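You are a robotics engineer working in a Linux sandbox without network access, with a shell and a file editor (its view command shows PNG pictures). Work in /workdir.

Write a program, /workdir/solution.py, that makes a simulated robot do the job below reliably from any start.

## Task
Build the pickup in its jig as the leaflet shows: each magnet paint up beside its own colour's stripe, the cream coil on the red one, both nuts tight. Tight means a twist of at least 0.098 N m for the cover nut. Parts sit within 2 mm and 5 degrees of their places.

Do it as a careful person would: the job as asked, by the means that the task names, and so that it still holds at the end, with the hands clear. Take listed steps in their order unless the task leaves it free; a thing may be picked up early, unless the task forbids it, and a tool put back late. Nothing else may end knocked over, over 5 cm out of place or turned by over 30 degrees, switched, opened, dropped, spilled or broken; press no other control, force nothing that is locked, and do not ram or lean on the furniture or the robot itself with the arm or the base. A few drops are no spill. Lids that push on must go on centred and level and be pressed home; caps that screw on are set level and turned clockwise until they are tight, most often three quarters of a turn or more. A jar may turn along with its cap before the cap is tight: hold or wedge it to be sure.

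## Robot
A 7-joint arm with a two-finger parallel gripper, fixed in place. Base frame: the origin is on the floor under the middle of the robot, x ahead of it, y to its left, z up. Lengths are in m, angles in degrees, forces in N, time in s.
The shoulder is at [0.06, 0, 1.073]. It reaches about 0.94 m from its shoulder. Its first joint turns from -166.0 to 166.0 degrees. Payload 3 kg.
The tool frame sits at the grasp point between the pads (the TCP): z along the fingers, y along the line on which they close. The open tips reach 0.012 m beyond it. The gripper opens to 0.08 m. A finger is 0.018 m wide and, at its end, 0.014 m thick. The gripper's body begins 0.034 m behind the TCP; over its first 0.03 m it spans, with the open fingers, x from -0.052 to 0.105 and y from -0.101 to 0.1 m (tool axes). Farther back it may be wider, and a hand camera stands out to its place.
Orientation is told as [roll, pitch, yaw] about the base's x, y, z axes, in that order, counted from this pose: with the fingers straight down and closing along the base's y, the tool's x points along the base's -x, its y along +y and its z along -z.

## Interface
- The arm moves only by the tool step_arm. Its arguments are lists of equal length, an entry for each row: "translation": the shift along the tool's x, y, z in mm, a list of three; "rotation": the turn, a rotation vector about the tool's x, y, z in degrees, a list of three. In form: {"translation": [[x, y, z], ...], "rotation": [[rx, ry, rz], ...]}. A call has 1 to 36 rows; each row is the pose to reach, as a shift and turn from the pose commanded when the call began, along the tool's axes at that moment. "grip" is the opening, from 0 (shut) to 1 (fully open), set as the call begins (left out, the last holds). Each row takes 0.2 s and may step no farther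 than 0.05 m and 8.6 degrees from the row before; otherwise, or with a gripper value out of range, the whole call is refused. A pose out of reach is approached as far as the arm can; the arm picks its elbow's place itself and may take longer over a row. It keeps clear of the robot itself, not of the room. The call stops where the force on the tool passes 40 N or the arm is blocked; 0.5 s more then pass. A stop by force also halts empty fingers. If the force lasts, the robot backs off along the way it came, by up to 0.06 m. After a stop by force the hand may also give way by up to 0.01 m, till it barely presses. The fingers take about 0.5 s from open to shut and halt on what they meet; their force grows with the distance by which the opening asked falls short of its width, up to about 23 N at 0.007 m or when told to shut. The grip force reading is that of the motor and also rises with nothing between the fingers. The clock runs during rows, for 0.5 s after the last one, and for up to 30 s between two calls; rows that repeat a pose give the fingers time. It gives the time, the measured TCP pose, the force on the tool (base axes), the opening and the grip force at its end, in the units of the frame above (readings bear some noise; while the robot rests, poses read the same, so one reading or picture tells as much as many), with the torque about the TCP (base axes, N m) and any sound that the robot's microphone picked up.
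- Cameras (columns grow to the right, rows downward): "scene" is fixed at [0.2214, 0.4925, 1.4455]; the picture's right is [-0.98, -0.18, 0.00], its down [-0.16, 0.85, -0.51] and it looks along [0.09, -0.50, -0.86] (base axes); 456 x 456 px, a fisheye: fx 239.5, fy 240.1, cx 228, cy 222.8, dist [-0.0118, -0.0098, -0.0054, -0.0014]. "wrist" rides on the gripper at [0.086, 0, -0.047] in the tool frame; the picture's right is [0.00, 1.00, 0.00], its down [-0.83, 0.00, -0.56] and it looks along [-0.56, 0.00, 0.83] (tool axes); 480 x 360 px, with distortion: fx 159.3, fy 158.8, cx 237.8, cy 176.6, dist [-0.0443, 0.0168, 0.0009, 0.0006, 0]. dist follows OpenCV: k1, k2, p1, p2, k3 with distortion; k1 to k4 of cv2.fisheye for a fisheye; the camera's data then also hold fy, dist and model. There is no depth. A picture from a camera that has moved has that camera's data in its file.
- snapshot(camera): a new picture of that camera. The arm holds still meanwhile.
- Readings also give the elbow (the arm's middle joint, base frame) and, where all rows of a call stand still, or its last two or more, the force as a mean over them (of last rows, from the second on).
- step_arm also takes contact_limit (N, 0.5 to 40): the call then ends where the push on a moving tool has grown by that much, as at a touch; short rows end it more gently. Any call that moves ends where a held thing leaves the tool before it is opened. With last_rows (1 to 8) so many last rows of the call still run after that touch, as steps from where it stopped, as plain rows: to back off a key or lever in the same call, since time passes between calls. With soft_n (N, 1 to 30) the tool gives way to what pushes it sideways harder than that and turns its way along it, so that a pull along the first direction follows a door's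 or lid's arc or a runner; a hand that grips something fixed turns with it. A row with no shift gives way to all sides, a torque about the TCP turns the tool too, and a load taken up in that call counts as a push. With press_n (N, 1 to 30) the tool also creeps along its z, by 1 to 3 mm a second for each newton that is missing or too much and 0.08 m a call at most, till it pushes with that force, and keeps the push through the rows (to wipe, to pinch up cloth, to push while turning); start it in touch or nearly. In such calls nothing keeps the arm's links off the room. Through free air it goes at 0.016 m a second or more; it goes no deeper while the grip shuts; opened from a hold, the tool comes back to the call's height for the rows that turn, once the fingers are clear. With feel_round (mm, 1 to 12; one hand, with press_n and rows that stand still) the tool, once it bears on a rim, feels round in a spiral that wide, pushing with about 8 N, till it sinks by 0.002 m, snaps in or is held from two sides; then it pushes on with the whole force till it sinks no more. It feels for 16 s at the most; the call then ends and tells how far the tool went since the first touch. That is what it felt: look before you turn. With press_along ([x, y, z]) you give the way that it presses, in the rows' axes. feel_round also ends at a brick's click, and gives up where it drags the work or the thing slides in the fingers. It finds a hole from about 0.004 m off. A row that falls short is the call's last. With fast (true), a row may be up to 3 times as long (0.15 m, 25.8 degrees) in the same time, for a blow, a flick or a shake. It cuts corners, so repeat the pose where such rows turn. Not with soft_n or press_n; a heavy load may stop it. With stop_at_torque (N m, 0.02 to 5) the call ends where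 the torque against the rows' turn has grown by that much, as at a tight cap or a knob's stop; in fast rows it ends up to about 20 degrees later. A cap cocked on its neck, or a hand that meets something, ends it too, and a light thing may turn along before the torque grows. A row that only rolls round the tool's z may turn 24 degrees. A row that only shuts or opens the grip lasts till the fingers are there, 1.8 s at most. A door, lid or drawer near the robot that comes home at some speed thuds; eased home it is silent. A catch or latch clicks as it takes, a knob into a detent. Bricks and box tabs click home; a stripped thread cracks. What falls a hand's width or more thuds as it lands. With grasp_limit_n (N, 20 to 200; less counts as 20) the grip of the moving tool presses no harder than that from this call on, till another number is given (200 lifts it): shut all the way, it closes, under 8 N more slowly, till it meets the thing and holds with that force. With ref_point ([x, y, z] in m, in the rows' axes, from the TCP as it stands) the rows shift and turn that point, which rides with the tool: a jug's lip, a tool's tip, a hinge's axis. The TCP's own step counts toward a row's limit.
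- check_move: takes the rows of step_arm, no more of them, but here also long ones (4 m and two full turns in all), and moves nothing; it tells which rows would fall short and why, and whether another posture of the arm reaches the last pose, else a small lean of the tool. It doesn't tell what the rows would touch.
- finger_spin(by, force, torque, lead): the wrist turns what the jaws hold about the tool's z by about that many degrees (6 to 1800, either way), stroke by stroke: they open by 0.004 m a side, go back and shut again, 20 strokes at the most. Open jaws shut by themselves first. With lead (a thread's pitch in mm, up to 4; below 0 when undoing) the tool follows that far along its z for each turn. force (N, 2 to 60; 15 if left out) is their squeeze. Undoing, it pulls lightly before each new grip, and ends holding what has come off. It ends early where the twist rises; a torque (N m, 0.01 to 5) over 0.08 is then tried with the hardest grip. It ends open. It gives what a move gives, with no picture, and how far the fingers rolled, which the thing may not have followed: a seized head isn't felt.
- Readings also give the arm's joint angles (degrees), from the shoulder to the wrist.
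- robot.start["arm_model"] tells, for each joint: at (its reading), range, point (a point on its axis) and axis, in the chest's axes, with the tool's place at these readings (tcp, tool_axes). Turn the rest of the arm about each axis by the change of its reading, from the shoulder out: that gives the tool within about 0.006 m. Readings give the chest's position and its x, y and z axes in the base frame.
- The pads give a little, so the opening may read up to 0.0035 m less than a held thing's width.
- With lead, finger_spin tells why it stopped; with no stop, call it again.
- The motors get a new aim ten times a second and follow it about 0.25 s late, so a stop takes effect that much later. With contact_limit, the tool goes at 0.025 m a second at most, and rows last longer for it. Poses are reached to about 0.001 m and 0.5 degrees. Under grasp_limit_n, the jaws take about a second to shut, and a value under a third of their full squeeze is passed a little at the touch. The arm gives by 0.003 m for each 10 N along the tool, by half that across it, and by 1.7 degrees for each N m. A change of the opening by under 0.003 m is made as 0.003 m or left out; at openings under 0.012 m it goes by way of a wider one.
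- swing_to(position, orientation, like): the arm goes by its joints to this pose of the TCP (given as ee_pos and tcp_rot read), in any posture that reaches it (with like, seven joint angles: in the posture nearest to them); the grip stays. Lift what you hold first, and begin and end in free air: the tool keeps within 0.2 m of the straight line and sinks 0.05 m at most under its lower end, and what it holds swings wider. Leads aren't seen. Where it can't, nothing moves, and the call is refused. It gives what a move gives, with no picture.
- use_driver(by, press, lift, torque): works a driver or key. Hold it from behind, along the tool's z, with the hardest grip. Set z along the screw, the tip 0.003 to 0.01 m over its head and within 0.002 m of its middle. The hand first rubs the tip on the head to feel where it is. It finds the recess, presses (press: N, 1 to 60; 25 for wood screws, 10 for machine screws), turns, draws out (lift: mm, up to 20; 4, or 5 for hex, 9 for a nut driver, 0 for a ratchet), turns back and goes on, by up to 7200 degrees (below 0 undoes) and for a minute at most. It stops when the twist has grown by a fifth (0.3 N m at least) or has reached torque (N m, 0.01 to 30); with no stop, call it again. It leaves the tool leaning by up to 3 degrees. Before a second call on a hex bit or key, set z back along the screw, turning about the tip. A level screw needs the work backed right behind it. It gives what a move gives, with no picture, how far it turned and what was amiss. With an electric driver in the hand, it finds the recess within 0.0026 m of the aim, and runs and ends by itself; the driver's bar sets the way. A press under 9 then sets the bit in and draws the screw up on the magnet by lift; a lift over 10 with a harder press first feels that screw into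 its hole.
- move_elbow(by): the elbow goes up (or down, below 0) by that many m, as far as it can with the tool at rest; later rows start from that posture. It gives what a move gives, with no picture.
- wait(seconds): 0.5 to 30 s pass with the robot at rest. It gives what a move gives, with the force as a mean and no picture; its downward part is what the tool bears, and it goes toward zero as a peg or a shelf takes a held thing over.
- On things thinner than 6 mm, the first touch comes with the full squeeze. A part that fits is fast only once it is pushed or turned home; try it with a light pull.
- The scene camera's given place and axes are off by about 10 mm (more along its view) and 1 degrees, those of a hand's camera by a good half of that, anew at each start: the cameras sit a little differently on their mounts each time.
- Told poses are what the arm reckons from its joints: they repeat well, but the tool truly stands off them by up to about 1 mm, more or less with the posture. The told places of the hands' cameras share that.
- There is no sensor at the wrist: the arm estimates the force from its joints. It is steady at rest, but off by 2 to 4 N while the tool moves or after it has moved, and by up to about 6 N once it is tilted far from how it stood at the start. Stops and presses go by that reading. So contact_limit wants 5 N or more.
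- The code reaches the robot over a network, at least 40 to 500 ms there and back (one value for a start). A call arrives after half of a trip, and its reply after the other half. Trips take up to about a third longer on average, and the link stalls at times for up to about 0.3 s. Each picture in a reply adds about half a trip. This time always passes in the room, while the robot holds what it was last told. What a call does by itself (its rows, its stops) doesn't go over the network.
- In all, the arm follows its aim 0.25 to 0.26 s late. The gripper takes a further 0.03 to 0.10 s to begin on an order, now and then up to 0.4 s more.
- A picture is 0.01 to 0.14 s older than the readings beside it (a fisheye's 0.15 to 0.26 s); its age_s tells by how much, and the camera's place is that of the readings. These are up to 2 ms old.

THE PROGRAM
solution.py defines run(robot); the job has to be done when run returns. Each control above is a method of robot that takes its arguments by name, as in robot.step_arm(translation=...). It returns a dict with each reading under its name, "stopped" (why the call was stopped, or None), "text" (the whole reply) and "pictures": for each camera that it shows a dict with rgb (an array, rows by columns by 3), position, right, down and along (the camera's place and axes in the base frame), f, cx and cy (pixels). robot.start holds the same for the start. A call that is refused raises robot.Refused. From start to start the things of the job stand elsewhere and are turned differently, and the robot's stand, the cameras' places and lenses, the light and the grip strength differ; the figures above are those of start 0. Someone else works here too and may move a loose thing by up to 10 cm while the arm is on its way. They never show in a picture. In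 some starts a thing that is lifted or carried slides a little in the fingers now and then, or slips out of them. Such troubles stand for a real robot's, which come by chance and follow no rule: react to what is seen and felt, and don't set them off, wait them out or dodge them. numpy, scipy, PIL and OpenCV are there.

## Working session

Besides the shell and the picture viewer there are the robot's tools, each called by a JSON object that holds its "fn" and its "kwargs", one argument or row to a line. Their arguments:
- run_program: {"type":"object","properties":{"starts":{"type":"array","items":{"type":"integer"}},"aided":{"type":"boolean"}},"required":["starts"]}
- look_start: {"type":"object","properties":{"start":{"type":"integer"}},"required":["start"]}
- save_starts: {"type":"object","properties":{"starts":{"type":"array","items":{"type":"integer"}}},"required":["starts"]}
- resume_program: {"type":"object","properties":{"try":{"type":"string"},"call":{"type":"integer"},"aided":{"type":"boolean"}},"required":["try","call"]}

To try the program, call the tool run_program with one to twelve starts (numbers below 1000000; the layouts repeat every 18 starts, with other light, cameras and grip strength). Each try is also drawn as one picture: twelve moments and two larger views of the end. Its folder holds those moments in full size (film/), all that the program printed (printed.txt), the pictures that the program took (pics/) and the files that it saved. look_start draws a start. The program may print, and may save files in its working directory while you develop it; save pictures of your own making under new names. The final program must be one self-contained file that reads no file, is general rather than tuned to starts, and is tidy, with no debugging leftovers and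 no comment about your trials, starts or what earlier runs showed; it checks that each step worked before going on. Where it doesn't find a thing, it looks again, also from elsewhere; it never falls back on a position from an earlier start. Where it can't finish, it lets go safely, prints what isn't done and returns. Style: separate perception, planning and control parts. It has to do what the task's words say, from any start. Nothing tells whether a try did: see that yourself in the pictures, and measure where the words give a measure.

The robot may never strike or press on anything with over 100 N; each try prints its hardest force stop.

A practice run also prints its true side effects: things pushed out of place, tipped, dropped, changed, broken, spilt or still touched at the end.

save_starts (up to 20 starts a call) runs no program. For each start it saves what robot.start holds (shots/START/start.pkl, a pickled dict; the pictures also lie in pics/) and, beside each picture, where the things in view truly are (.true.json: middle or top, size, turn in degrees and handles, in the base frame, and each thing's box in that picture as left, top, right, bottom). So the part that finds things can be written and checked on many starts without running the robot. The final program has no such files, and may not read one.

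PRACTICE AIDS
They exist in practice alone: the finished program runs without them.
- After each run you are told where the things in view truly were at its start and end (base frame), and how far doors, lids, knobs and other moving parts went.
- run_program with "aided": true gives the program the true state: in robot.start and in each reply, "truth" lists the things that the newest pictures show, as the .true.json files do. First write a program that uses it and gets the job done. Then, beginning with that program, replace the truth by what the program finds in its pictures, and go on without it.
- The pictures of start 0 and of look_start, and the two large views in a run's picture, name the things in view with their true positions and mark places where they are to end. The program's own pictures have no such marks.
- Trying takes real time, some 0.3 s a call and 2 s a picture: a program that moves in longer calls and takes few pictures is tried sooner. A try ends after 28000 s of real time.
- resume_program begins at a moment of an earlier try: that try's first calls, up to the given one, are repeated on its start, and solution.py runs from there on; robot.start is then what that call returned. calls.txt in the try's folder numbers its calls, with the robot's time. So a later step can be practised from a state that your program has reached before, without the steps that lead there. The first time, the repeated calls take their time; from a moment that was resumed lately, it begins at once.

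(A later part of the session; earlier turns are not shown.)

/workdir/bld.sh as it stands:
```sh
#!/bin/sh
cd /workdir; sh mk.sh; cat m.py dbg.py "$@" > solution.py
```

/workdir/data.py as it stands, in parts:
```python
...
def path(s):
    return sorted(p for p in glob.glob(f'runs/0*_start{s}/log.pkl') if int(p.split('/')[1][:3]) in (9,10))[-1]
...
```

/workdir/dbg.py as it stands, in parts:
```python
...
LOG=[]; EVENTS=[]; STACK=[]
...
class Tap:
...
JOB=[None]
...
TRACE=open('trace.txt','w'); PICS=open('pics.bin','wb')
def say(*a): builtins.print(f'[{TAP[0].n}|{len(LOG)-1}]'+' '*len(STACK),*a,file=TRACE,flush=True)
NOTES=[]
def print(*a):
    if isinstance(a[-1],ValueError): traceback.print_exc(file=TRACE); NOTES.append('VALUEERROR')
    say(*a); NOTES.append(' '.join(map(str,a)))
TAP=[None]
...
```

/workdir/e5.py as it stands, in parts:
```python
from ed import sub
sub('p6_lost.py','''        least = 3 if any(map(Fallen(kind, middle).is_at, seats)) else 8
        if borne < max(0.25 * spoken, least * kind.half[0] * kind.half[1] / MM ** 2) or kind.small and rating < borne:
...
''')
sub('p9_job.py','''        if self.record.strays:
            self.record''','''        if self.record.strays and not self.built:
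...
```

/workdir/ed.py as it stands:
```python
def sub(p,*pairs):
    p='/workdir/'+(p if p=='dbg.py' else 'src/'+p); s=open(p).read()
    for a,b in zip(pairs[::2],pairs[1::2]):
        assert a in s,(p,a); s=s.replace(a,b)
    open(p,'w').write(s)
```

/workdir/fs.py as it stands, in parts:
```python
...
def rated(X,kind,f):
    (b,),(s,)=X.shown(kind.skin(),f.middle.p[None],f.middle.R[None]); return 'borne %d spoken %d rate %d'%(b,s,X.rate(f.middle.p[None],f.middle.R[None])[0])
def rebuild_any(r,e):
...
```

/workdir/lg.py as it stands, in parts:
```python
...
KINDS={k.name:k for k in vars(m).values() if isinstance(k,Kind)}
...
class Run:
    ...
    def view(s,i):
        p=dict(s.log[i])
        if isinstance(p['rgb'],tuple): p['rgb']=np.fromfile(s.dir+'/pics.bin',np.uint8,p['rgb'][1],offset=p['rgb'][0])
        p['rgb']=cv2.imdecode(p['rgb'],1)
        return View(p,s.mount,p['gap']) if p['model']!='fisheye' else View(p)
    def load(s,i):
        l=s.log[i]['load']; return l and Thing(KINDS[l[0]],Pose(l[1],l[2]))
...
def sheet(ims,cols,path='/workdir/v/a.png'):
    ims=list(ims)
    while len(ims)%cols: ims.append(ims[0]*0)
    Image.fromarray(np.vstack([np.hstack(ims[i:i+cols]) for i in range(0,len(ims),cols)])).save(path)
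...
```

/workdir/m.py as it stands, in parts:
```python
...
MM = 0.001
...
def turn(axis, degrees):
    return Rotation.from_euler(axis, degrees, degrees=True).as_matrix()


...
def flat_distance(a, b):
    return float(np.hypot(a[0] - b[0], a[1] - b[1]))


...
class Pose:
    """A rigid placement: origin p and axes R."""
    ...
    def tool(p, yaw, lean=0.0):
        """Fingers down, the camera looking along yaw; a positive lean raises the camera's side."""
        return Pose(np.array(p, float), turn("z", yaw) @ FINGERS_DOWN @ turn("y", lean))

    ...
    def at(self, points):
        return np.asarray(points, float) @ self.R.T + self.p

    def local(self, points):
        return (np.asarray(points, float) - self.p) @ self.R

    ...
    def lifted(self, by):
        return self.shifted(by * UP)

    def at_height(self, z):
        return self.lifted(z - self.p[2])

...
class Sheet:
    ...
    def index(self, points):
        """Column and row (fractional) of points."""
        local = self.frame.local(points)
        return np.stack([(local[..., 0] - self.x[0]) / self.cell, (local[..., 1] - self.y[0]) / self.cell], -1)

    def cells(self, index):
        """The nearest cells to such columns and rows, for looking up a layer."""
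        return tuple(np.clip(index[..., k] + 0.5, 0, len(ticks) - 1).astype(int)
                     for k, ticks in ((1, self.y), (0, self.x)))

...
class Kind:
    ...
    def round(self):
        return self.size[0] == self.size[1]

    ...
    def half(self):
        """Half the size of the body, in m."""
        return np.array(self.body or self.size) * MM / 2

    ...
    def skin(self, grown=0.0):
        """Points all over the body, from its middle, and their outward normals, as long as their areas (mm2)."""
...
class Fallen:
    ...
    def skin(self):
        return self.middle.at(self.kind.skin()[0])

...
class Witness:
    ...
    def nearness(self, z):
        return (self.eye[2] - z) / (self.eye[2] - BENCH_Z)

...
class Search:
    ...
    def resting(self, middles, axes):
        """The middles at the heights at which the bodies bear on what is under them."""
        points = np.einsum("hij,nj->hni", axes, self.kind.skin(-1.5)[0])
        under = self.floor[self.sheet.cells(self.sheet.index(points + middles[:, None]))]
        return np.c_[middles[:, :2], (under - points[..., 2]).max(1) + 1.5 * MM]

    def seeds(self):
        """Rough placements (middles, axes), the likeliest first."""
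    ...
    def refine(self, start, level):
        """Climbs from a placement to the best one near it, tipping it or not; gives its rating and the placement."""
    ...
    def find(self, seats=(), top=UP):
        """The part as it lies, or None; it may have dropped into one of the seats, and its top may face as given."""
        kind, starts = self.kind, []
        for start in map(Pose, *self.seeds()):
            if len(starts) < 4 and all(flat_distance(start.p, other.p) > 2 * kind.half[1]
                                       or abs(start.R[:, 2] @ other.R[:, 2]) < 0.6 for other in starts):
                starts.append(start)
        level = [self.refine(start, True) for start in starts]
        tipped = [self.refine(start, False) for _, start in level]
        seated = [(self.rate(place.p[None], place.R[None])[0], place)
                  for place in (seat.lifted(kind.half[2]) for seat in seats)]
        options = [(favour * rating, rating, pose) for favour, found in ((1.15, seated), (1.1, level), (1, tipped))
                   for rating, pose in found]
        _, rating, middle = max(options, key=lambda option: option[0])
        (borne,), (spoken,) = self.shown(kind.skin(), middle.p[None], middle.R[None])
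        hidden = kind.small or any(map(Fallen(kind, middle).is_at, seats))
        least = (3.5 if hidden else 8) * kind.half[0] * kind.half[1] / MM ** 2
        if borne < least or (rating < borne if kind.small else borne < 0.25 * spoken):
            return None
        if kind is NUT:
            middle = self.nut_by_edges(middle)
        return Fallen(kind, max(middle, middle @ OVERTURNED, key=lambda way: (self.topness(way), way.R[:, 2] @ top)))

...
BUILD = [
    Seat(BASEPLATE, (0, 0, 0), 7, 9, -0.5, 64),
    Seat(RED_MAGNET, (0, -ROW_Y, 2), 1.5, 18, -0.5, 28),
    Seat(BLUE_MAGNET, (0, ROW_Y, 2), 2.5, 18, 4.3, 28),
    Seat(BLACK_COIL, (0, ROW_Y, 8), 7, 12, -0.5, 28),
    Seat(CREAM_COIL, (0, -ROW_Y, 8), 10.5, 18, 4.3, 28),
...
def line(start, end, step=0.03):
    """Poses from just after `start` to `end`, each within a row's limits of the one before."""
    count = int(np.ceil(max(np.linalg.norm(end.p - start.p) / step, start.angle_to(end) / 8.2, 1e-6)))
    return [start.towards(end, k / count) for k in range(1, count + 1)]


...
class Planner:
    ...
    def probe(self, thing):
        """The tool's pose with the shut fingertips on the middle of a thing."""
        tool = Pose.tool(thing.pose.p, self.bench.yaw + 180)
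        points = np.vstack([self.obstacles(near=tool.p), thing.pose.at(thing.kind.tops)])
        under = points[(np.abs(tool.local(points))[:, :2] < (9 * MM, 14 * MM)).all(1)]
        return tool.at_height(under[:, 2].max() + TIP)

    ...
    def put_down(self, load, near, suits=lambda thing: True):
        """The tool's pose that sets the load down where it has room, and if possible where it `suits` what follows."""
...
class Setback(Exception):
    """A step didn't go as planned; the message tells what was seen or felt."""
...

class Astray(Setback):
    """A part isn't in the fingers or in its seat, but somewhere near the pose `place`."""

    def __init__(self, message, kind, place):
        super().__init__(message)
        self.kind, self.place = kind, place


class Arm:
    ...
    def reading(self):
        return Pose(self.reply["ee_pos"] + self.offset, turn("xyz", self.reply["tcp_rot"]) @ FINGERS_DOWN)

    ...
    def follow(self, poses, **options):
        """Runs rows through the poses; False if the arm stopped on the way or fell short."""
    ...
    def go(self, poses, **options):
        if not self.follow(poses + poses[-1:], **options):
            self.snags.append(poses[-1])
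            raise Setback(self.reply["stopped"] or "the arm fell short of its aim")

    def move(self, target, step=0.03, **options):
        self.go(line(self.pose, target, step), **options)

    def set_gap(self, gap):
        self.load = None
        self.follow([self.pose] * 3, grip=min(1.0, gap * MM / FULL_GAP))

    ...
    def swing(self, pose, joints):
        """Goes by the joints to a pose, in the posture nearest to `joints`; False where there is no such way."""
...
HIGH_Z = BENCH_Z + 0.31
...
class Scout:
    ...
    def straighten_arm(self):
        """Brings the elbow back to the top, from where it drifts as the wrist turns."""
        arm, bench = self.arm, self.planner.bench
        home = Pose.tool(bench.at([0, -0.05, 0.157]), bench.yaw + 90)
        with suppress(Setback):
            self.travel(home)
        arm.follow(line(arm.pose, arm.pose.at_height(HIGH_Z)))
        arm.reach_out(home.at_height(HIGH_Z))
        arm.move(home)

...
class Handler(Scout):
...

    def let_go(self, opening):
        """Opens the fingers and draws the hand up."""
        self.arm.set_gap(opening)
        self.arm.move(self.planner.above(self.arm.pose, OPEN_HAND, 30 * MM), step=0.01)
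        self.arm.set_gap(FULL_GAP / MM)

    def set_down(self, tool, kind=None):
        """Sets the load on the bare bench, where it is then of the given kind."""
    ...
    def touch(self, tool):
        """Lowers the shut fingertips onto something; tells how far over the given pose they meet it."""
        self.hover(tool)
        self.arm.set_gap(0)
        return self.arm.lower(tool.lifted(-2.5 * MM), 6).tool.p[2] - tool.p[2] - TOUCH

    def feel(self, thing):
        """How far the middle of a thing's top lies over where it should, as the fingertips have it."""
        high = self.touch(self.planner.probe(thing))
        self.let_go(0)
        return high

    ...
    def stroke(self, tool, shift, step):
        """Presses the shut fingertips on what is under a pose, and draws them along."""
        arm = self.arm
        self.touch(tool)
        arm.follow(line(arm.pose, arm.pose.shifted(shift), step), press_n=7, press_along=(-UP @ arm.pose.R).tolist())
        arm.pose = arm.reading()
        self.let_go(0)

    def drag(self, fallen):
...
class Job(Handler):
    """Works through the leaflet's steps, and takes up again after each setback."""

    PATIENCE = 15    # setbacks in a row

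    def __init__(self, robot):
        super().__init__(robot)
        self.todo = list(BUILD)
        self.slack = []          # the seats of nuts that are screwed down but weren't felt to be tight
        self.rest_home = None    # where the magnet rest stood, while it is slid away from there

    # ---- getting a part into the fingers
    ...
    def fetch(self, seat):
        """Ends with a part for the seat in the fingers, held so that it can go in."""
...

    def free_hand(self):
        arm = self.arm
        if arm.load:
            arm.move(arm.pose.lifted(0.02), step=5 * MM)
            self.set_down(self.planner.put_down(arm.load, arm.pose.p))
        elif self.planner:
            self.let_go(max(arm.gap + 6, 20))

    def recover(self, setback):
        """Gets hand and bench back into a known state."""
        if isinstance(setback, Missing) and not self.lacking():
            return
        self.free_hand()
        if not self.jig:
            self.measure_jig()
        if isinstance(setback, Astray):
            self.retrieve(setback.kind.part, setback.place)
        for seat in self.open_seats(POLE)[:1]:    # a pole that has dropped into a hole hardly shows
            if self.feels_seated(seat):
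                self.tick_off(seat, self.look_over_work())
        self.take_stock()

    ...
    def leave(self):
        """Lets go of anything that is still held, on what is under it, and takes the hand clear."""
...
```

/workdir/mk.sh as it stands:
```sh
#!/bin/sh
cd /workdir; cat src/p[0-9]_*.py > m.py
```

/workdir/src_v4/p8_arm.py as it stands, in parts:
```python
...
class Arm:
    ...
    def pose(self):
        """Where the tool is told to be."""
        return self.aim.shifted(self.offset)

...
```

View /workdir/v/a.png

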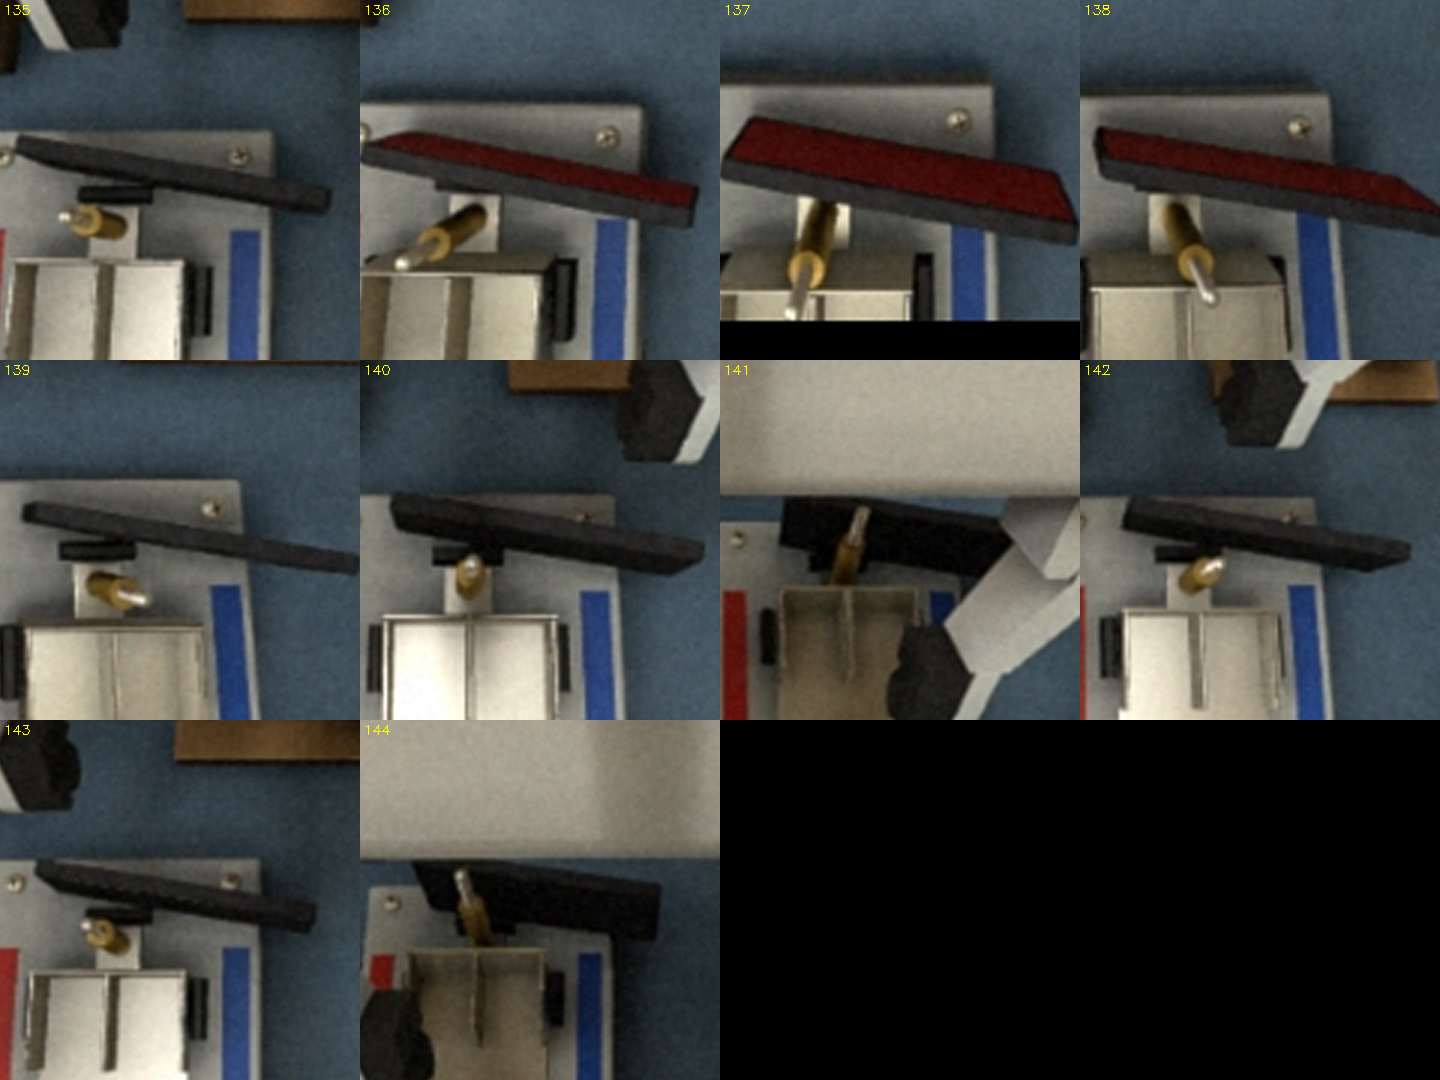

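```bash
cd /workdir && python3 - <<'E'
from fs import *
r=Run(57,131)
for i in range(686,705):
    v=r.view(i); print(i,r.log[i]['tag'][-40:],r.log[i]['joints'],v.tool.p,v.tool.R[:,2])
print(pickle.load(open(glob.glob('shots/*/start.pkl')[0],'rb'))['arm_model']['range'])
# smallest wrist bend in all runs
import os
out=[]
for d in sorted(glob.glob('runs/0[4-5]*')):
    if not os.path.exists(d+'/log.pkl'): continue
    r=Run('/workdir/'+d)
    for i,p in enumerate(r.log):
        if i>5 and (p['joints'][5]<12 or abs(p['joints'][4])>100) and 'turn_over' not in p['tag']: out.append((d[5:],i,p['tag'][-30:],p['joints'][4],p['joints'][5]))
print(len(out)); print(*out[:60],sep='\n')
E
```

```text
686 move_aside/make_room/lift_off/drag/touch [52.8, 33.9, -23.7, 122.0, 27.2, 29.2, 8.9] [0.56  0.257 0.787] [ 0.001 -0.    -1.   ]
687 side/make_room/lift_off/drag/touch/lower [50.8, 37.3, -21.2, 120.6, 28.8, 27.1, 7.4] [0.561 0.257 0.762] [ 0.001 -0.    -1.   ]
688 ide/make_room/retrieve/search/look_round [49.7, 46.7, -16.2, 88.2, -9.1, 61.9, -47.8] [0.615 0.342 0.818] [ 0.001 -0.42  -0.907]
689 ide/make_room/retrieve/search/look_round [53.3, 48.4, -14.0, 84.0, -8.5, 65.9, -43.1] [0.58  0.402 0.82 ] [ 0.001 -0.42  -0.907]
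690 ide/make_room/retrieve/search/look_round [58.9, 40.0, -14.5, 98.7, -8.9, 60.8, -38.2] [0.51  0.401 0.821] [ 0.001 -0.42  -0.907]
691 ide/make_room/retrieve/search/look_round [59.3, 31.0, -15.7, 115.1, -11.6, 53.7, -36.7] [0.475 0.341 0.82 ] [-0.006 -0.423 -0.906]
692 ide/make_room/retrieve/search/look_round [54.6, 29.5, -17.9, 118.5, -14.0, 50.1, -41.4] [0.511 0.281 0.821] [-0.007 -0.423 -0.906]
693 ide/make_room/retrieve/search/look_round [50.8, 37.0, -19.0, 106.2, -11.5, 53.2, -47.8] [0.58  0.28  0.821] [ 0.001 -0.421 -0.907]
694 make_room/retrieve/search/look_over_work [49.8, 33.6, -20.1, 109.9, -12.9, 52.3, -49.2] [0.582 0.252 0.835] [ 0.001 -0.421 -0.907]
695 make_room/retrieve/search/look_over_work [53.7, 44.0, -16.5, 90.0, -8.5, 64.0, -45.0] [0.583 0.372 0.835] [-0.    -0.423 -0.906]
696 make_room/retrieve/search/look_over_work [44.9, 60.5, -15.4, 60.0, -7.0, 75.6, -51.8] [0.682 0.372 0.835] [ 0.    -0.422 -0.906]
697 make_room/retrieve/search/look_over_work [42.6, 47.0, -19.4, 86.4, -9.2, 60.6, -56.9] [0.682 0.252 0.836] [ 0.001 -0.422 -0.906]
698 e_aside/make_room/retrieve/visit/inspect [43.4, 32.9, -12.0, 113.3, 11.0, 35.1, -37.1] [0.581 0.317 0.819] [ 0.    -0.002 -1.   ]
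699 fetch/visit/inspect [43.5, 32.9, -12.0, 113.2, 11.0, 35.1, -36.9] [0.58  0.318 0.819] [ 0.001 -0.002 -1.   ]
700 fetch/move_aside/pick/take/inspect [3.8, 33.2, 27.8, 131.0, 45.7, -0.8, -82.7] [0.551 0.265 0.788] [ 0.189  0.361 -0.913]
701 fetch/move_aside/pick/take/lower [1.6, 39.4, 29.8, 128.9, 44.5, -4.5, -84.9] [0.552 0.265 0.756] [ 0.187  0.362 -0.913]
702 fetch/move_aside/pick/take [1.6, 39.3, 29.8, 128.9, 44.5, -4.5, -84.9] [0.552 0.265 0.756] [ 0.187  0.362 -0.913]
703 fetch/move_aside/set_down [30.5, 40.3, 16.6, 120.4, 93.3, -26.3, -56.4] [0.516 0.269 0.769] [ 0.404 -0.001 -0.915]
704 fetch/move_aside/set_down/lower [35.9, 41.1, 10.8, 120.9, 90.7, -23.1, -51.4] [0.516 0.269 0.756] [ 0.404 -0.001 -0.915]
[[-164.0, 164.0], [-99.0, 99.0], [-164.0, 164.0], [6.0, 174.0], [-164.0, 164.0], [-33.0, 179.0], [-209.0, 119.0]]
559
('043_start1053', 6, 'recover/measure_jig', -18.6, 10.3)
('043_start1063', 6, 'recover/measure_jig', -11.4, -2.8)
('043_start1063', 39, 'move_aside/set_down', 10.6, 11.3)
('043_start1063', 40, 'move_aside/set_down/lower', 11.4, 8.9)
('043_start1063', 107, 'fetch/pick/take/lower', -48.6, 10.4)
('043_start1063', 108, 'fetch/pick/take', -48.6, 10.4)
('043_start1063', 119, 'fetch/pick/take/lower', -24.3, 10.6)
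('043_start1063', 120, 'fetch/pick/take', -24.3, 10.6)
('043_start1063', 154, 'fetch/pick/take/lower', -17.2, 10.3)
('043_start1063', 155, 'fetch/pick/take', -17.2, 10.3)
('043_start1063', 190, 'fetch/pick/take/lower', -43.5, 10.7)
('043_start1063', 191, 'fetch/pick/take', -43.5, 10.7)
('043_start1063', 284, 'fetch/set_down', -150.2, 101.2)
('043_start1063', 285, 'fetch/set_down/lower', -151.8, 100.9)
('043_start1069', 7, 'recover/measure_jig', -29.5, 5.6)
('043_start1069', 114, 'ke_room/retrieve/visit/inspect', 4.4, -29.3)
('043_start1069', 116, 'fetch/visit/inspect', -8.9, -29.2)
('043_start1069', 184, 'fetch/pick/take/inspect', -6.7, 9.9)
('043_start1069', 185, 'fetch/pick/take/lower', -8.1, 6.6)
('043_start1069', 186, 'fetch/pick/take', -8.1, 6.6)
('043_start1069', 256, 'fetch/pick/take/inspect', -130.8, 25.0)
('043_start1069', 257, 'fetch/pick/take/lower', -132.8, 26.5)
('043_start1069', 258, 'fetch/pick/take', -132.8, 26.5)
('043_start1069', 259, 'fetch/set_down', -149.6, 89.5)
('043_start1069', 260, 'fetch/set_down/lower', -151.1, 89.6)
('043_start1072', 6, 'recover/measure_jig', -16.9, 4.9)
('043_start1072', 81, 'fetch/visit/inspect', -40.5, -33.2)
('043_start1072', 101, 'fetch/visit/inspect', -39.3, 7.7)
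('043_start1072', 227, 'fetch/set_down', 112.7, -30.9)
('043_start1072', 228, 'fetch/set_down/lower', 114.8, -28.7)
('043_start1077', 6, 'recover/measure_jig', -0.5, -0.6)
('043_start1077', 46, 'move_aside/set_down/lower', 7.7, 11.8)
('043_start1077', 137, 'fetch/pick/take/lower', -9.4, 11.6)
('043_start1077', 138, 'fetch/pick/take', -9.4, 11.6)
('043_start1077', 197, 'fetch/pick/take/lower', -36.7, 10.3)
('043_start1077', 198, 'fetch/pick/take', -36.7, 10.3)
('047_start1078', 6, 'recover/measure_jig', -8.5, 8.4)
('047_start1078', 81, 'fetch/visit/inspect', -2.1, -19.0)
('047_start1078', 262, 'fetch/pick/take/inspect', -127.1, 18.6)
('047_start1078', 263, 'fetch/pick/take/lower', -128.8, 20.0)
('047_start1078', 264, 'fetch/pick/take', -128.0, 20.2)
('047_start1078', 265, 'fetch/set_down', -154.0, 77.7)
('047_start1078', 266, 'fetch/set_down/lower', -155.3, 77.4)
('047_start1079', 6, 'recover/measure_jig', 1.7, -4.8)
('047_start1079', 40, 'fetch/pick/take/lower', 17.9, 9.2)
('047_start1079', 41, 'fetch/pick/take', 18.0, 9.6)
('047_start1079', 110, 'fetch/visit/inspect', -67.9, -20.3)
('047_start1079', 113, 'oom/retrieve/search/look_round', -68.7, 1.9)
('047_start1079', 118, 'oom/retrieve/search/look_round', -86.5, -5.7)
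('047_start1079', 120, 'ke_room/retrieve/visit/inspect', -56.8, -29.0)
('047_start1079', 122, 'fetch/visit/inspect', -56.4, -28.4)
('047_start1079', 151, 'fetch/move_aside/set_down', -55.8, 9.5)
('047_start1079', 152, 'etch/move_aside/set_down/lower', -48.4, 5.8)
('047_start1079', 167, 'fetch/pick/take/inspect', -18.8, 7.6)
('047_start1079', 168, 'fetch/pick/take/lower', -22.9, 4.1)
('047_start1079', 169, 'fetch/pick/take', -22.9, 4.1)
('047_start1079', 179, 'fetch/pick/take/inspect', -23.3, 10.4)
('047_start1079', 180, 'fetch/pick/take/lower', -27.5, 7.4)
('047_start1079', 181, 'fetch/pick/take', -27.5, 7.4)
('047_start1079', 264, 'fetch/pick/take/lower', -52.5, 10.7)
```

```bash
cd /workdir && cat > t93.py <<'E'
from fs import *
r=Run(57,132); e=[e for e in r.ev if e[0]=='find' and e[3]=='red magnet'][0]
X,tr,idx=rebuild_any(r,e); t=tr[-1]; print(t)
kind=X.kind
mid=Pose(np.array(t['centre']),turn('xz',(90,t['yaw'])))
print('true',rated(X,kind,Fallen(kind,mid)), 'resting',X.resting(mid.p[None],mid.R[None]),mid.p)
starts=[]
for start in map(Pose,*X.seeds()):
    if len(starts)<4 and all(flat_distance(start.p, other.p) > 2 * kind.half[1] or abs(start.R[:, 2] @ other.R[:, 2]) < 0.6 for other in starts): starts.append(start)
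for s in starts:
    a,p=X.refine(s,True); b,q=X.refine(p,False)
    print(r.jig.local(s.p)*1000,s.R[:,2],'->',r.jig.local(p.p)*1000,p.R[:,2],rated(X,kind,Fallen(kind,p)),'|',r.jig.local(q.p)*1000,q.R[:,2],rated(X,kind,Fallen(kind,q)))
ims=[]
for w in X.witnesses:
    c=X.sheet.cells(X.sheet.index(mid.p)); ev=w.evidence[c[0]-100:c[0]+100,c[1]-100:c[1]+100]
    im=np.dstack([np.clip(ev,0,1)*255,0*ev,np.clip(-ev,0,1)*255]).astype(np.uint8)
    pts=mid.at(kind.skin()[0]); cc=X.sheet.cells(w.foot + (X.sheet.index(pts) - w.foot) / w.nearness(pts[..., 2:]))
    im=np.ascontiguousarray(im); 
    for a,b in zip(cc[0]-c[0]+100,cc[1]-c[1]+100):
        if 0<=a<200 and 0<=b<200: im[a,b,1]=255
    ims.append(cv2.resize(im,None,fx=1.5,fy=1.5))
sheet(ims,5)
E
python3 t93.py
```

```text
{'name': 'red magnet', 'centre': [0.456, 0.471, 0.763], 'size': [0.096, 0.022, 0.006], 'yaw': 35.0, 'tilt': 90, 'foot_top_z': [0.752, 0.774]}
true borne 3008 spoken 3848 rate 3640 resting [[0.456 0.471 0.763]] [0.456 0.471 0.763]
[-75.374  17.957  11.   ] [ 0.588 -0.809  0.   ] -> [-75.888  21.685  11.   ] [ 0.581 -0.814  0.   ] borne 3431 spoken 3626 rate 4181 | [-76.077  21.796   9.02 ] [ 0.581 -0.814 -0.022] borne 3497 spoken 3650 rate 4271
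[-75.374  17.957   8.   ] [0. 0. 1.] -> [-73.631  20.383   8.   ] [0. 0. 1.] borne 2628 spoken 6136 rate 3701 | [-75.358  21.065   2.959] [ 0.284 -0.55   0.785] borne 3268 spoken 5809 rate 4377
[-75.367  41.999  11.   ] [ 0.588 -0.809  0.   ] -> [-76.048  21.679  11.   ] [ 0.578 -0.816  0.   ] borne 3422 spoken 3622 rate 4180 | [-75.719  22.008   8.665] [ 0.579 -0.814  0.047] borne 3551 spoken 3942 rate 4342
[-80.332  -9.618  11.   ] [ 0.588 -0.809  0.   ] -> [-75.738  21.601  11.   ] [ 0.586 -0.81   0.   ] borne 3437 spoken 3628 rate 4173 | [-75.408  21.93    8.665] [ 0.587 -0.808  0.047] borne 3564 spoken 3935 rate 4317
```

```bash
cd /workdir && grep 'short \[' runs/057_start131/trace.txt | cut -c1-200; grep -h -A1 'out of reach' runs/0[4-5]*/trace.txt | grep -v '^--' | cut -c1-50,60-260 | grep -c 'short \['; grep -h 'out of reach' runs/0[4-5]*/trace.txt | sed 's/.*(row [0-9]*: //; s/;.*//' | sort | uniq -c; cat t88.py; cat t87.py
```

```text
[1830|704]     short [-32.   0.  -4.] 13 turn -31 -28 rows 8 [28.6, 45.6, 8.0, 93.4, 155.6, -32.9, -126.7] []
[1832|704]     short [-2. -1. -8.] 1 turn -29 -29 rows 5 [31.9, 42.4, 2.6, 94.6, 163.1, -32.9, -132.8] []
[1834|704]     short [ -1.  -1. -16.] 0 turn -29 -29 rows 5 [31.5, 40.4, 3.1, 95.8, 162.7, -33.2, -132.6] []
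[1836|704]     short [ -2.  -1. -16.] 1 turn -29 -29 rows 5 [31.4, 38.2, 3.4, 97.3, 162.3, -33.2, -132.2] []
[1838|704]     short [ -1.  -2. -17.] 1 turn -29 -29 rows 5 [30.4, 36.0, 4.2, 98.8, 162.4, -33.1, -132.4] []
[1840|704]     short [ -2.  -1. -16.] 1 turn -29 -29 rows 5 [30.0, 33.7, 4.8, 100.5, 162.0, -32.8, -132.5] []
[1842|704]     short [ -1.  -1. -23.] 0 turn -28 -28 rows 5 [29.9, 32.5, 4.9, 101.2, 161.8, -32.8, -132.3] []
[1844|704]     short [ -0.  -0. -22.] 1 turn -28 -28 rows 5 [29.8, 31.4, 5.2, 101.8, 161.7, -32.8, -132.2] []
[1846|704]     short [ -1.  -1. -22.] 0 turn -28 -28 rows 5 [29.6, 30.1, 5.4, 102.6, 161.5, -32.9, -132.0] []
[1848|704]     short [ -1.  -1. -24.] 1 turn -28 -28 rows 5 [29.4, 29.1, 5.5, 103.3, 161.4, -32.7, -131.9] []
[1850|704]    short [ -0.  -0. -24.] 0 turn -28 -28 rows 5 [29.3, 28.2, 5.7, 103.7, 161.3, -32.7, -131.7] []
[1851|704]   short [  -1.   -1. -140.] 0 turn -28 -28 rows 5 [29.1, 26.9, 6.0, 104.3, 161.2, -33.0, -131.7] []
14
      2 joint 1, 7 at its end (1 is at the shoulder)
     11 joint 5, 6 at its end (1 is at the shoulder)
      1 joint 6 at its end (1 is at the shoulder)
from fs import *
res=pickle.load(open(sys.argv[1],'rb'))
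for d,i,k,whole,lost,c,jig,seats in res:
    c=sorted(c,key=lambda x:-x[0]); err=lambda x:min([np.linalg.norm(x[6]-p) for p in lost]+[.099])*1000
    b=c[0]; good=[x for x in c if err(x)<6]
    f=lambda x:'%s%d r%d b%d s%d e%.0f %s'%(x[4],x[5],x[1],x[2],x[3],err(x),(jig.local(x[6])*1000).round().astype(int).tolist())
    if err(b)<6 and b[2]>max(250,0.3*b[3]) and b[1]>b[2]: continue
    print(d[1:4]+d[-4:],i,k[:4],'W' if whole else ' ',f(b),'| GOOD '+f(good[0]) if good and good[0] is not b else '' if good else '| lost '+str(sorted({tuple((jig.local(p)*1000).round().astype(int).tolist()) for p in lost})[:2]))
from fs import *
import m
from multiprocessing import Pool
cv2.setNumThreads(1)
def cands(X,seats,n=6):
    kind,starts=X.kind,[]
    for start in map(Pose,*X.seeds()):
        if len(starts)<n and all(flat_distance(start.p,o.p)>2*kind.half[1] or abs(start.R[:,2]@o.R[:,2])<0.6 for o in starts): starts.append(start)
    level=[X.refine(s,True) for s in starts]; tipped=[X.refine(s,False) for _,s in level]
    seated=[(X.rate(p.p[None],p.R[None])[0],p) for p in (s.lifted(kind.half[2]) for s in seats)]
    out=[]
    for fav,tag,found in ((1.15,'S',seated),(1.1,'L',level),(1,'T',tipped)):
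        for k,(rt,p) in enumerate(found):
            (b,),(s,)=X.shown(kind.skin(),p.p[None],p.R[None]); out.append((fav*rt,rt,b,s,tag,k,p.p,p.R))
    return out
def job(d):
    out=[]; keys=[]
    for r,e in searches(['pole piece','nut'],d):
        k=KINDS[e[3]]; whole='search' not in r.log[e[1]-1]['tag']
        key=(whole,e[3],len([x for x in e[5] if x[4]]),tuple(np.round(e[4],2)))
        if key in keys: continue
        keys.append(key)
        if e[8] is not None and e[8][0][2]<0.749 and abs(r.jig.local(e[8][0])[0])<0.17: continue
        o=rebuild_any(r,e)
        if not o: continue
        X,tr,idx=o
        known=[p for n,p,R,b,bu in e[5] if KINDS[n].part is k and (b>1.7 or bu)]
        lost=[np.array(t['centre']) for t in tr if all(flat_distance(t['centre'],p)>0.005 or t['centre'][2]-p[2]>0.015 for p in known) and (whole or np.abs((t['centre']-e[4])[:2]).max()<0.19)]
        out.append((r.dir[-13:],e[1],e[3],whole,lost,cands(X,[Pose(*s) for s in e[6]]),r.jig,[Pose(*s) for s in e[6]]))
    return out
with Pool(2) as P: res=sum(P.map(job,sorted(d for p in sys.argv[2:] for d in glob.glob(p)),1),[])
pickle.dump(res,open(sys.argv[1],'wb')); print(len(res))
```

```bash
cd /workdir && sed "s/searches(\['pole piece','nut'\],d)/searches(['baseplate','red magnet','blue magnet','cream coil','black coil','cover'],d)/; s/if e\[8\] is not None and.*continue/if e[8] is not None and e[8][0][2]<0.751: continue/; s/n=6/n=4/" t87.py > t94.py && time python3 t94.py c2.pkl 'runs/04[89]*' 'runs/05*' && python3 - <<'E'
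from fs import *
res=pickle.load(open('c2.pkl','rb'))
rows=[]
for d,i,k,whole,lost,c,jig,seats in res:
    kind=KINDS[k]; A=kind.half[0]*kind.half[1]/MM**2
    b=max(c,key=lambda x:x[0]); err=min([np.linalg.norm(b[6]-p) for p in lost]+[.099])*1000
    rows.append((round(b[2]/A,1),round(b[2]/b[3],2),round(b[1]/A,1),int(err),d[:3]+d[-4:],i,k,'W' if whole else '',b[4]))
for x in sorted(rows):
    if x[0]<14 or x[1]<0.45 or x[3]>12: print(*x)
print(len(rows))
E
```

```text
80
-0.0 -0.98 0.1 99 s/0rt15 133 cover W L
-0.0 -0.97 0.3 99 /05t133 886 cover W L
-0.0 -0.92 0.1 99 0501090 86 baseplate W T
-0.0 -0.87 0.1 99 ns/art2 35 baseplate W L
0.0 0.0 0.0 99 /04t121 35 blue magnet W L
0.0 0.0 0.0 99 /05t134 35 cream coil W L
0.0 0.0 0.0 99 /05t134 91 cream coil W L
0.0 0.0 0.0 99 ns/art0 35 cream coil W L
0.0 0.0 0.0 99 ns/art0 35 cream coil W L
0.0 0.0 0.0 99 ns/art2 35 cream coil W L
0.0 0.0 0.0 99 ns/art9 35 cream coil W L
0.0 0.0 0.0 99 s/0rt15 35 cream coil W L
0.0 0.0 0.0 99 s/0rt15 35 cream coil W L
0.0 0.0 0.1 99 0501089 35 baseplate W L
0.0 0.0 0.1 99 ns/art9 35 baseplate W L
5.5 0.61 6.1 0 /05t127 1020 cover  S
6.5 0.58 8.4 3 /05t132 166 red magnet W L
6.5 0.95 7.9 1 /05t132 145 red magnet  L
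8.0 0.6 11.4 2 /04t122 320 black coil W L
8.0 0.73 8.0 10 /05t129 62 baseplate  L
8.1 0.78 8.2 11 /05t127 73 baseplate  L
8.4 0.47 10.8 18 /05t133 237 cream coil  L
8.4 0.8 8.5 10 /05t129 83 baseplate W L
8.9 0.49 13.6 0 /04t122 289 black coil  L
9.0 0.58 10.3 18 /05t133 227 cream coil W L
9.1 0.52 14.1 0 /04t122 389 black coil  L
9.5 0.84 10.2 11 /05t130 74 baseplate  L
9.6 0.78 10.0 10 /05t123 68 baseplate  L
9.6 0.89 13.5 1 /05t130 158 red magnet  L
9.8 0.56 14.5 0 /04t122 397 black coil  L
9.9 0.5 15.3 0 /04t122 251 black coil  L
10.1 0.89 10.5 14 /04t122 62 baseplate  L
10.3 0.59 14.7 0 /04t122 413 black coil  L
10.6 0.54 16.1 0 /04t122 278 black coil  L
10.6 0.61 15.1 0 /04t122 405 black coil  L
10.9 0.62 15.2 1 /04t122 421 black coil  L
10.9 0.8 13.9 5 /05t130 146 red magnet  T
11.4 0.93 12.5 2 /05t131 120 black coil  L
11.6 0.93 11.8 2 /05t124 224 blue magnet  L
11.7 0.71 13.5 21 /05t133 204 cream coil  T
11.9 0.93 12.2 5 /05t128 880 cover  T
12.1 0.93 12.2 10 /04t121 52 baseplate  L
12.5 0.97 14.8 2 /05t127 275 blue magnet  L
12.7 0.76 18.1 0 /05t124 239 blue magnet  L
13.3 0.61 19.0 0 /04t120 353 black coil W L
13.3 0.94 14.3 4 /05t128 856 cover  T
13.3 0.98 13.3 1 /04t121 205 black coil  L
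13.4 0.95 14.3 3 /05t128 868 cover  T
13.5 0.56 20.1 1 /04t120 291 black coil  L
13.5 1.0 14.1 1 /05t134 64 red magnet  S
13.7 0.99 14.4 1 /04t122 109 red magnet  L
13.9 0.98 14.4 2 /05t129 399 black coil  L
80
real	3m51.177s
user	7m29.055s
sys	0m3.079s
```

```bash
cd /workdir && python3 - <<'E'
from ed import sub
sub('p6_lost.py','''        hidden = kind.small or any(map(Fallen(kind, middle).is_at, seats))
        least = (3.5 if hidden else 8) * kind.half[0] * kind.half[1] / MM ** 2
''','''        least = 3.5 * kind.half[0] * kind.half[1] / MM ** 2
''')
sub('p8_arm.py','''class Astray(Setback):''','''class Cramped(Setback):
    """The arm can't follow, as it has wound itself to the end of a joint."""


class Astray(Setback):''',
'''            raise Setback(self.reply["stopped"] or "the arm fell short of its aim")
''','''            raise Setback(self.reply["stopped"]) if self.reply["stopped"] else Cramped("the arm fell short of its aim")
''',
'''    def set_gap(self, gap):''','''    def rise(self, height):
        """Takes the tool straight up; a cramped arm gets there only bit by bit."""
        for _ in range(30):
            if self.follow(line(self.pose, self.pose.at_height(height))) or self.reply["stopped"]:
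                return

    def set_gap(self, gap):''')
sub('p9_job.py','''        """Brings the elbow back to the top, from where it drifts as the wrist turns."""''',
'''        """Brings elbow and wrist back to the working posture, from which they drift as the tool turns."""''',
'''        arm.follow(line(arm.pose, arm.pose.at_height(HIGH_Z)))
        arm.reach_out''','''        arm.rise(HIGH_Z)
        arm.reach_out''',
'''        arm.follow(line(arm.pose, arm.pose.at_height(HIGH_Z)))

    def run''','''        arm.rise(HIGH_Z)

    def run''',
'''    def free_hand(self):
        arm = self.arm
        if arm.load:
            arm.move(arm.pose.lifted(0.02), step=5 * MM)
            self.set_down(self.planner.put_down(arm.load, arm.pose.p))
        elif self.planner:
            self.let_go(max(arm.gap + 6, 20))
''','''    def free_hand(self, cramped=False):
        """Gets the fingers empty, open and clear of the parts."""
        arm = self.arm
        if not self.planner:
            return
        if not arm.load:
            arm.set_gap(max(arm.gap + 6, 20))
        if cramped:
            self.straighten_arm()
        if arm.load:
            arm.move(arm.pose.lifted(0.02), step=5 * MM)
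            self.set_down(self.planner.put_down(arm.load, arm.pose.p))
        else:
            self.withdraw()
''',
'''        self.free_hand()
        if not self.jig:''','''        self.free_hand(isinstance(setback, Cramped))
        if not self.jig:''',
'''    def let_go(self, opening):
        """Opens the fingers and draws the hand up."""
        self.arm.set_gap(opening)
        self.arm.move''','''    def let_go(self, opening):
        self.arm.set_gap(opening)
        self.withdraw()

    def withdraw(self):
        """Draws the hand up, and then opens it fully."""
        self.arm.move''',
'''        high = self.touch(self.planner.probe(thing))
        self.let_go(0)
''','''        high = self.touch(self.planner.probe(thing))
        self.withdraw()
''',
'''        arm.pose = arm.reading()
        self.let_go(0)
''','''        arm.pose = arm.reading()
        self.withdraw()
''',
'PATIENCE = 15','PATIENCE = 20')
E
sh mk.sh; awk 'length>120' m.py
python3 - <<'E'
from lg import *
r=Run(57,131)
P=[r.view(i).tool for i in (699,700,703)]
open('xcr.py','w').write('''
P=%r
def run(robot):
    np.set_printoptions(suppress=True, precision=4, linewidth=200)
    TAP[0]=Tap(robot); j=JOB[0]=Job(TAP[0]); arm=j.arm
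    try:
        j.recover(Setback('start'))
        for n in range(2):
          try:
            if n: j.fetch(BUILD[5])
            for p,R in P+[(P[2][0],P[0][1]),(P[0][0],P[0][1])]:
                arm.move(Pose(np.array(p),np.array(R)).at_height(0.83)); say(arm.reply['joint angles'])
            say('not cramped')
          except Setback as e:
            print('Setback',e,type(e)); j.free_hand(isinstance(e,Cramped)); say(arm.reply['joint angles'],arm.reply['ee_pos'])
        j.leave()
    except Exception: traceback.print_exc(file=TRACE); NOTES.append('CRASH')
    finally:
        PICS.close(); pickle.dump((LOG,EVENTS),open('log.pkl','wb')); builtins.print(NOTES)
'''%([(p.p.tolist(),p.R.tolist()) for p in P],))
E
sh bld.sh xcr.py
```

```text
(no output)
```

{"fn": "run_program", "kwargs": {
  "starts": [131],
  "aided": true
}}

```text
start 131: the program ran to its end; ended at 168 s after 102 calls; force stops 0; side effects: none; picture: runs/058_start131/film.png
truly, at the start (base frame, m): baseplate middle [0.504, 0.247, 0.758], turned -96.0 degrees; red magnet middle [0.734, 0.499, 0.757], turned -91.0 degrees; cream coil middle [0.515, 0.011, 0.747], turned 144.0 degrees; blue magnet middle [0.788, 0.498, 0.757], turned -91.0 degrees; black coil middle [0.491, 0.119, 0.747], turned -177.0 degrees; pole piece middle [0.632, 0.613, 0.75], turned -81.0 degrees; pole piece middle [0.456, 0.492, 0.75], turned 73.0 degrees; pole piece middle [0.47, 0.576, 0.75], turned 99.0 degrees; pole piece middle [0.447, 0.44, 0.75], turned -151.0 degrees; pole piece middle [0.434, 0.207, 0.75], turned 161.0 degrees; pole piece middle [0.537, 0.155, 0.75], turned 134.0 degrees; pole piece middle [0.562, 0.37, 0.75], turned 102.0 degrees; pickup cover middle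 [0.668, 0.08, 0.748], turned -56.0 degrees; cover nut middle [0.763, 0.072, 0.745], turned -67.0 degrees; cover nut middle [0.762, 0.025, 0.745], turned -23.0 degrees; pole holder middle [0.548, 0.49, 0.748], turned -90.0 degrees
truly, at the end (base frame, m): baseplate middle [0.504, 0.247, 0.758], turned -96.0 degrees; red magnet middle [0.734, 0.499, 0.757], turned -91.0 degrees; cream coil middle [0.515, 0.011, 0.747], turned 144.0 degrees; blue magnet middle [0.788, 0.498, 0.757], turned -91.0 degrees; black coil middle [0.491, 0.119, 0.747], turned -177.0 degrees; pole piece middle [0.633, 0.236, 0.762], turned 139.0 degrees; pole piece middle [0.747, 0.315, 0.75], turned -144.0 degrees; pole piece middle [0.456, 0.492, 0.75], turned 73.0 degrees; pole piece middle [0.483, 0.361, 0.75], turned 8.0 degrees; pole piece middle [0.447, 0.44, 0.75], turned -151.0 degrees; pole piece middle [0.434, 0.207, 0.75], turned 161.0 degrees; pole piece middle [0.537, 0.155, 0.75], turned 134.0 degrees; pole piece middle [0.562, 0.37, 0.75], turned 102.0 degrees; pickup cover middle [0.668, 0.08, 0.748], turned -56.0 degrees; cover nut middle [0.763, 0.072, 0.745], turned -67.0 degrees; cover nut middle [0.762, 0.025, 0.745], turned -23.0 degrees
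[]
```

```bash
cd /workdir && tail -24 runs/058_start131/trace.txt | cut -c1-200
```

```text
[70|34] [43.8, 31.7, -12.3, 113.3, 10.4, 36.3, -36.5]
[71|34] [11.3, 24.7, 20.5, 132.7, 49.4, 5.7, -81.8]
[72|34] [84.5, 32.8, -41.0, 137.1, 56.3, 2.8, -4.4]
[73|34] [68.4, 26.6, -35.5, 129.5, 29.1, 31.8, -50.8]
[74|34] [64.0, 36.9, -33.4, 112.0, 30.3, 40.2, -49.2]
[74|34] not cramped
[74|34] fetch pole piece(-36, 12.8, 8)
[74|34]  visit pole piece[-291. -163.  -12.]b2.48
[74|34]   straighten_arm
[80|35]      seen pole piece 1 shown 0.93 moved [0.4 0.3] 0.0 | true [0.8 0.5 0. ]  tilt 0
[82|36]       seen pole piece 2 shown 0.92 moved [-0.  -0.1] 0.0 | true [0.8 0.6 0. ]  tilt 0
[85|37]    lower off [-0.41 -0.13 -0.13]
[87|38]     gap 8.1 N 42.1 grasp [ 0.   0.  25.3] tilt 0
[89|38] [36.3, 30.9, -4.8, 113.7, 3.8, 35.7, -32.3]
[90|38] [3.2, 25.6, 27.3, 134.3, 38.1, 3.8, -73.4]
[91|38] [83.8, 32.2, -40.4, 137.6, 54.5, 2.3, -3.2]
[92|38] [66.9, 25.8, -34.1, 130.1, 28.2, 30.9, -50.3]
[93|38] [63.1, 36.2, -32.4, 112.5, 29.5, 39.7, -48.7]
[93|38] not cramped
[94|38] set_down
[96|39]    held pole piece [-0.9  0.6 -0.1] tilt 0 vs 0 
[97|39]     ! step_arm stopped in row 7: the force on the tool changed by as much as was aske F [0.3, 2.4, 1.0] gap 0.0081 []
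[98|40]     held pole piece [-1.7  0.4  0.2] tilt 0 vs 0 
[98|40]  lower off [-0.15  0.35  0.73]
```

```bash
cd /workdir && python3 - <<'E'
s=open('xcr.py').read()
s=s.replace('''            for p,R in P+[(P[2][0],P[0][1]),(P[0][0],P[0][1])]:
''','''            t=Pose(np.array(P[2][0]),np.array(P[2][1])).at_height(1.0); arm.move(t); say(arm.swing(t,[30.5, 10, 16.6, 120.4, 130, -26.3, -100]),arm.reply['joint angles'])
            for p,R in [P[2],(P[2][0],P[0][1]),(P[0][0],P[0][1])]:
''').replace("arm.move(Pose(np.array(p),np.array(R)).at_height(0.83))","arm.move(Pose(np.array(p),np.array(R)).at_height(0.80))")
open('xcr.py','w').write(s)
E
sh bld.sh xcr.py
```

```text
(no output)
```

{"fn": "run_program", "kwargs": {
  "starts": [131],
  "aided": true
}}

```text
start 131: the program ran to its end; ended at 171 s after 102 calls; force stops 0; side effects: none; picture: runs/059_start131/film.png
truly, at the start (base frame, m): baseplate middle [0.504, 0.247, 0.758], turned -96.0 degrees; red magnet middle [0.734, 0.499, 0.757], turned -91.0 degrees; cream coil middle [0.515, 0.011, 0.747], turned 144.0 degrees; blue magnet middle [0.788, 0.498, 0.757], turned -91.0 degrees; black coil middle [0.491, 0.119, 0.747], turned -177.0 degrees; pole piece middle [0.632, 0.613, 0.75], turned -81.0 degrees; pole piece middle [0.456, 0.492, 0.75], turned 73.0 degrees; pole piece middle [0.47, 0.576, 0.75], turned 99.0 degrees; pole piece middle [0.447, 0.44, 0.75], turned -151.0 degrees; pole piece middle [0.434, 0.207, 0.75], turned 161.0 degrees; pole piece middle [0.537, 0.155, 0.75], turned 134.0 degrees; pole piece middle [0.562, 0.37, 0.75], turned 102.0 degrees; pickup cover middle [0.668, 0.08, 0.748], turned -56.0 degrees; cover nut middle [0.763, 0.072, 0.745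], turned -67.0 degrees; cover nut middle [0.762, 0.025, 0.745], turned -23.0 degrees; pole holder middle [0.548, 0.49, 0.748], turned -90.0 degrees
truly, at the end (base frame, m): baseplate middle [0.504, 0.247, 0.758], turned -96.0 degrees; red magnet middle [0.734, 0.499, 0.757], turned -91.0 degrees; cream coil middle [0.515, 0.011, 0.747], turned 144.0 degrees; blue magnet middle [0.788, 0.498, 0.757], turned -91.0 degrees; black coil middle [0.491, 0.119, 0.747], turned -177.0 degrees; pole piece middle [0.633, 0.236, 0.762], turned 139.0 degrees; pole piece middle [0.632, 0.613, 0.75], turned -81.0 degrees; pole piece middle [0.482, 0.36, 0.75], turned -16.0 degrees; pole piece middle [0.47, 0.576, 0.75], turned 99.0 degrees; pole piece middle [0.447, 0.44, 0.75], turned -151.0 degrees; pole piece middle [0.434, 0.207, 0.75], turned 161.0 degrees; pole piece middle [0.674, 0.502, 0.75], turned 57.0 degrees; pole piece middle [0.537, 0.155, 0.75], turned 134.0 degrees; pole piece middle [0.562, 0.37, 0.75], turned 102.0 degrees; pickup cover middle [0.668, 0.08, 0.748], turned -56.0 degrees; cover nut middle [0.763, 0.072, 0.745], turned -67.0 degrees
[]
```

```bash
cd /workdir && tail -n +7 runs/059_start131/trace.txt | cut -c1-200 | tail -50
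```

```text
[71|34] True [-56.8, -75.5, 81.8, 135.4, 79.3, 62.2, -14.0]
[72|34] [-63.4, -82.3, 108.6, 132.2, 105.2, 48.1, -19.6]
[73|34] [-74.8, -79.4, 102.9, 123.4, 88.0, 73.4, -78.0]
[74|34] [-85.2, -81.2, 103.6, 106.7, 85.2, 74.5, -71.4]
[74|34] not cramped
[74|34] fetch pole piece(-36, 12.8, 8)
[74|34]  visit pole piece[-207. -177.  -12.]b2.50
[74|34]   straighten_arm
[80|35]      seen pole piece 1 shown 0.92 moved [0.1 0.1] 0.0 | true [0.3 0.6 0. ]  tilt 0
[82|36]       seen pole piece 2 shown 0.88 moved [-0.1 -0.3] 0.0 | true [0.4 0.9 0. ]  tilt 0
[85|37]    lower off [0.45 0.21 0.03]
[87|38]     gap 8.4 N 42.1 grasp [ 0.   0.  25.3] tilt 0
[89|38] False [58.2, -4.4, -27.2, 140.6, -33.3, 26.2, 58.8]
[90|38] [63.3, 30.7, -35.0, 138.5, -38.2, -5.6, 74.0]
[91|38] [1.2, 28.9, 26.7, 129.2, -28.2, 27.5, -10.7]
[92|38] [5.9, 38.3, 25.6, 112.0, -27.4, 35.7, -11.6]
[92|38] not cramped
[93|38] set_down
[95|39]    held pole piece [-0.8  0.6  0.4] tilt 1 vs 0 
[96|39]     ! step_arm stopped in row 7: the force on the tool changed by as much as was aske F [1.7, 2.7, 2.5] gap 0.0084 []
[97|40]     held pole piece [-0.3  1.2  0.4] tilt 1 vs 0 
[97|40]  lower off [-0.58 -0.49  0.84]
```

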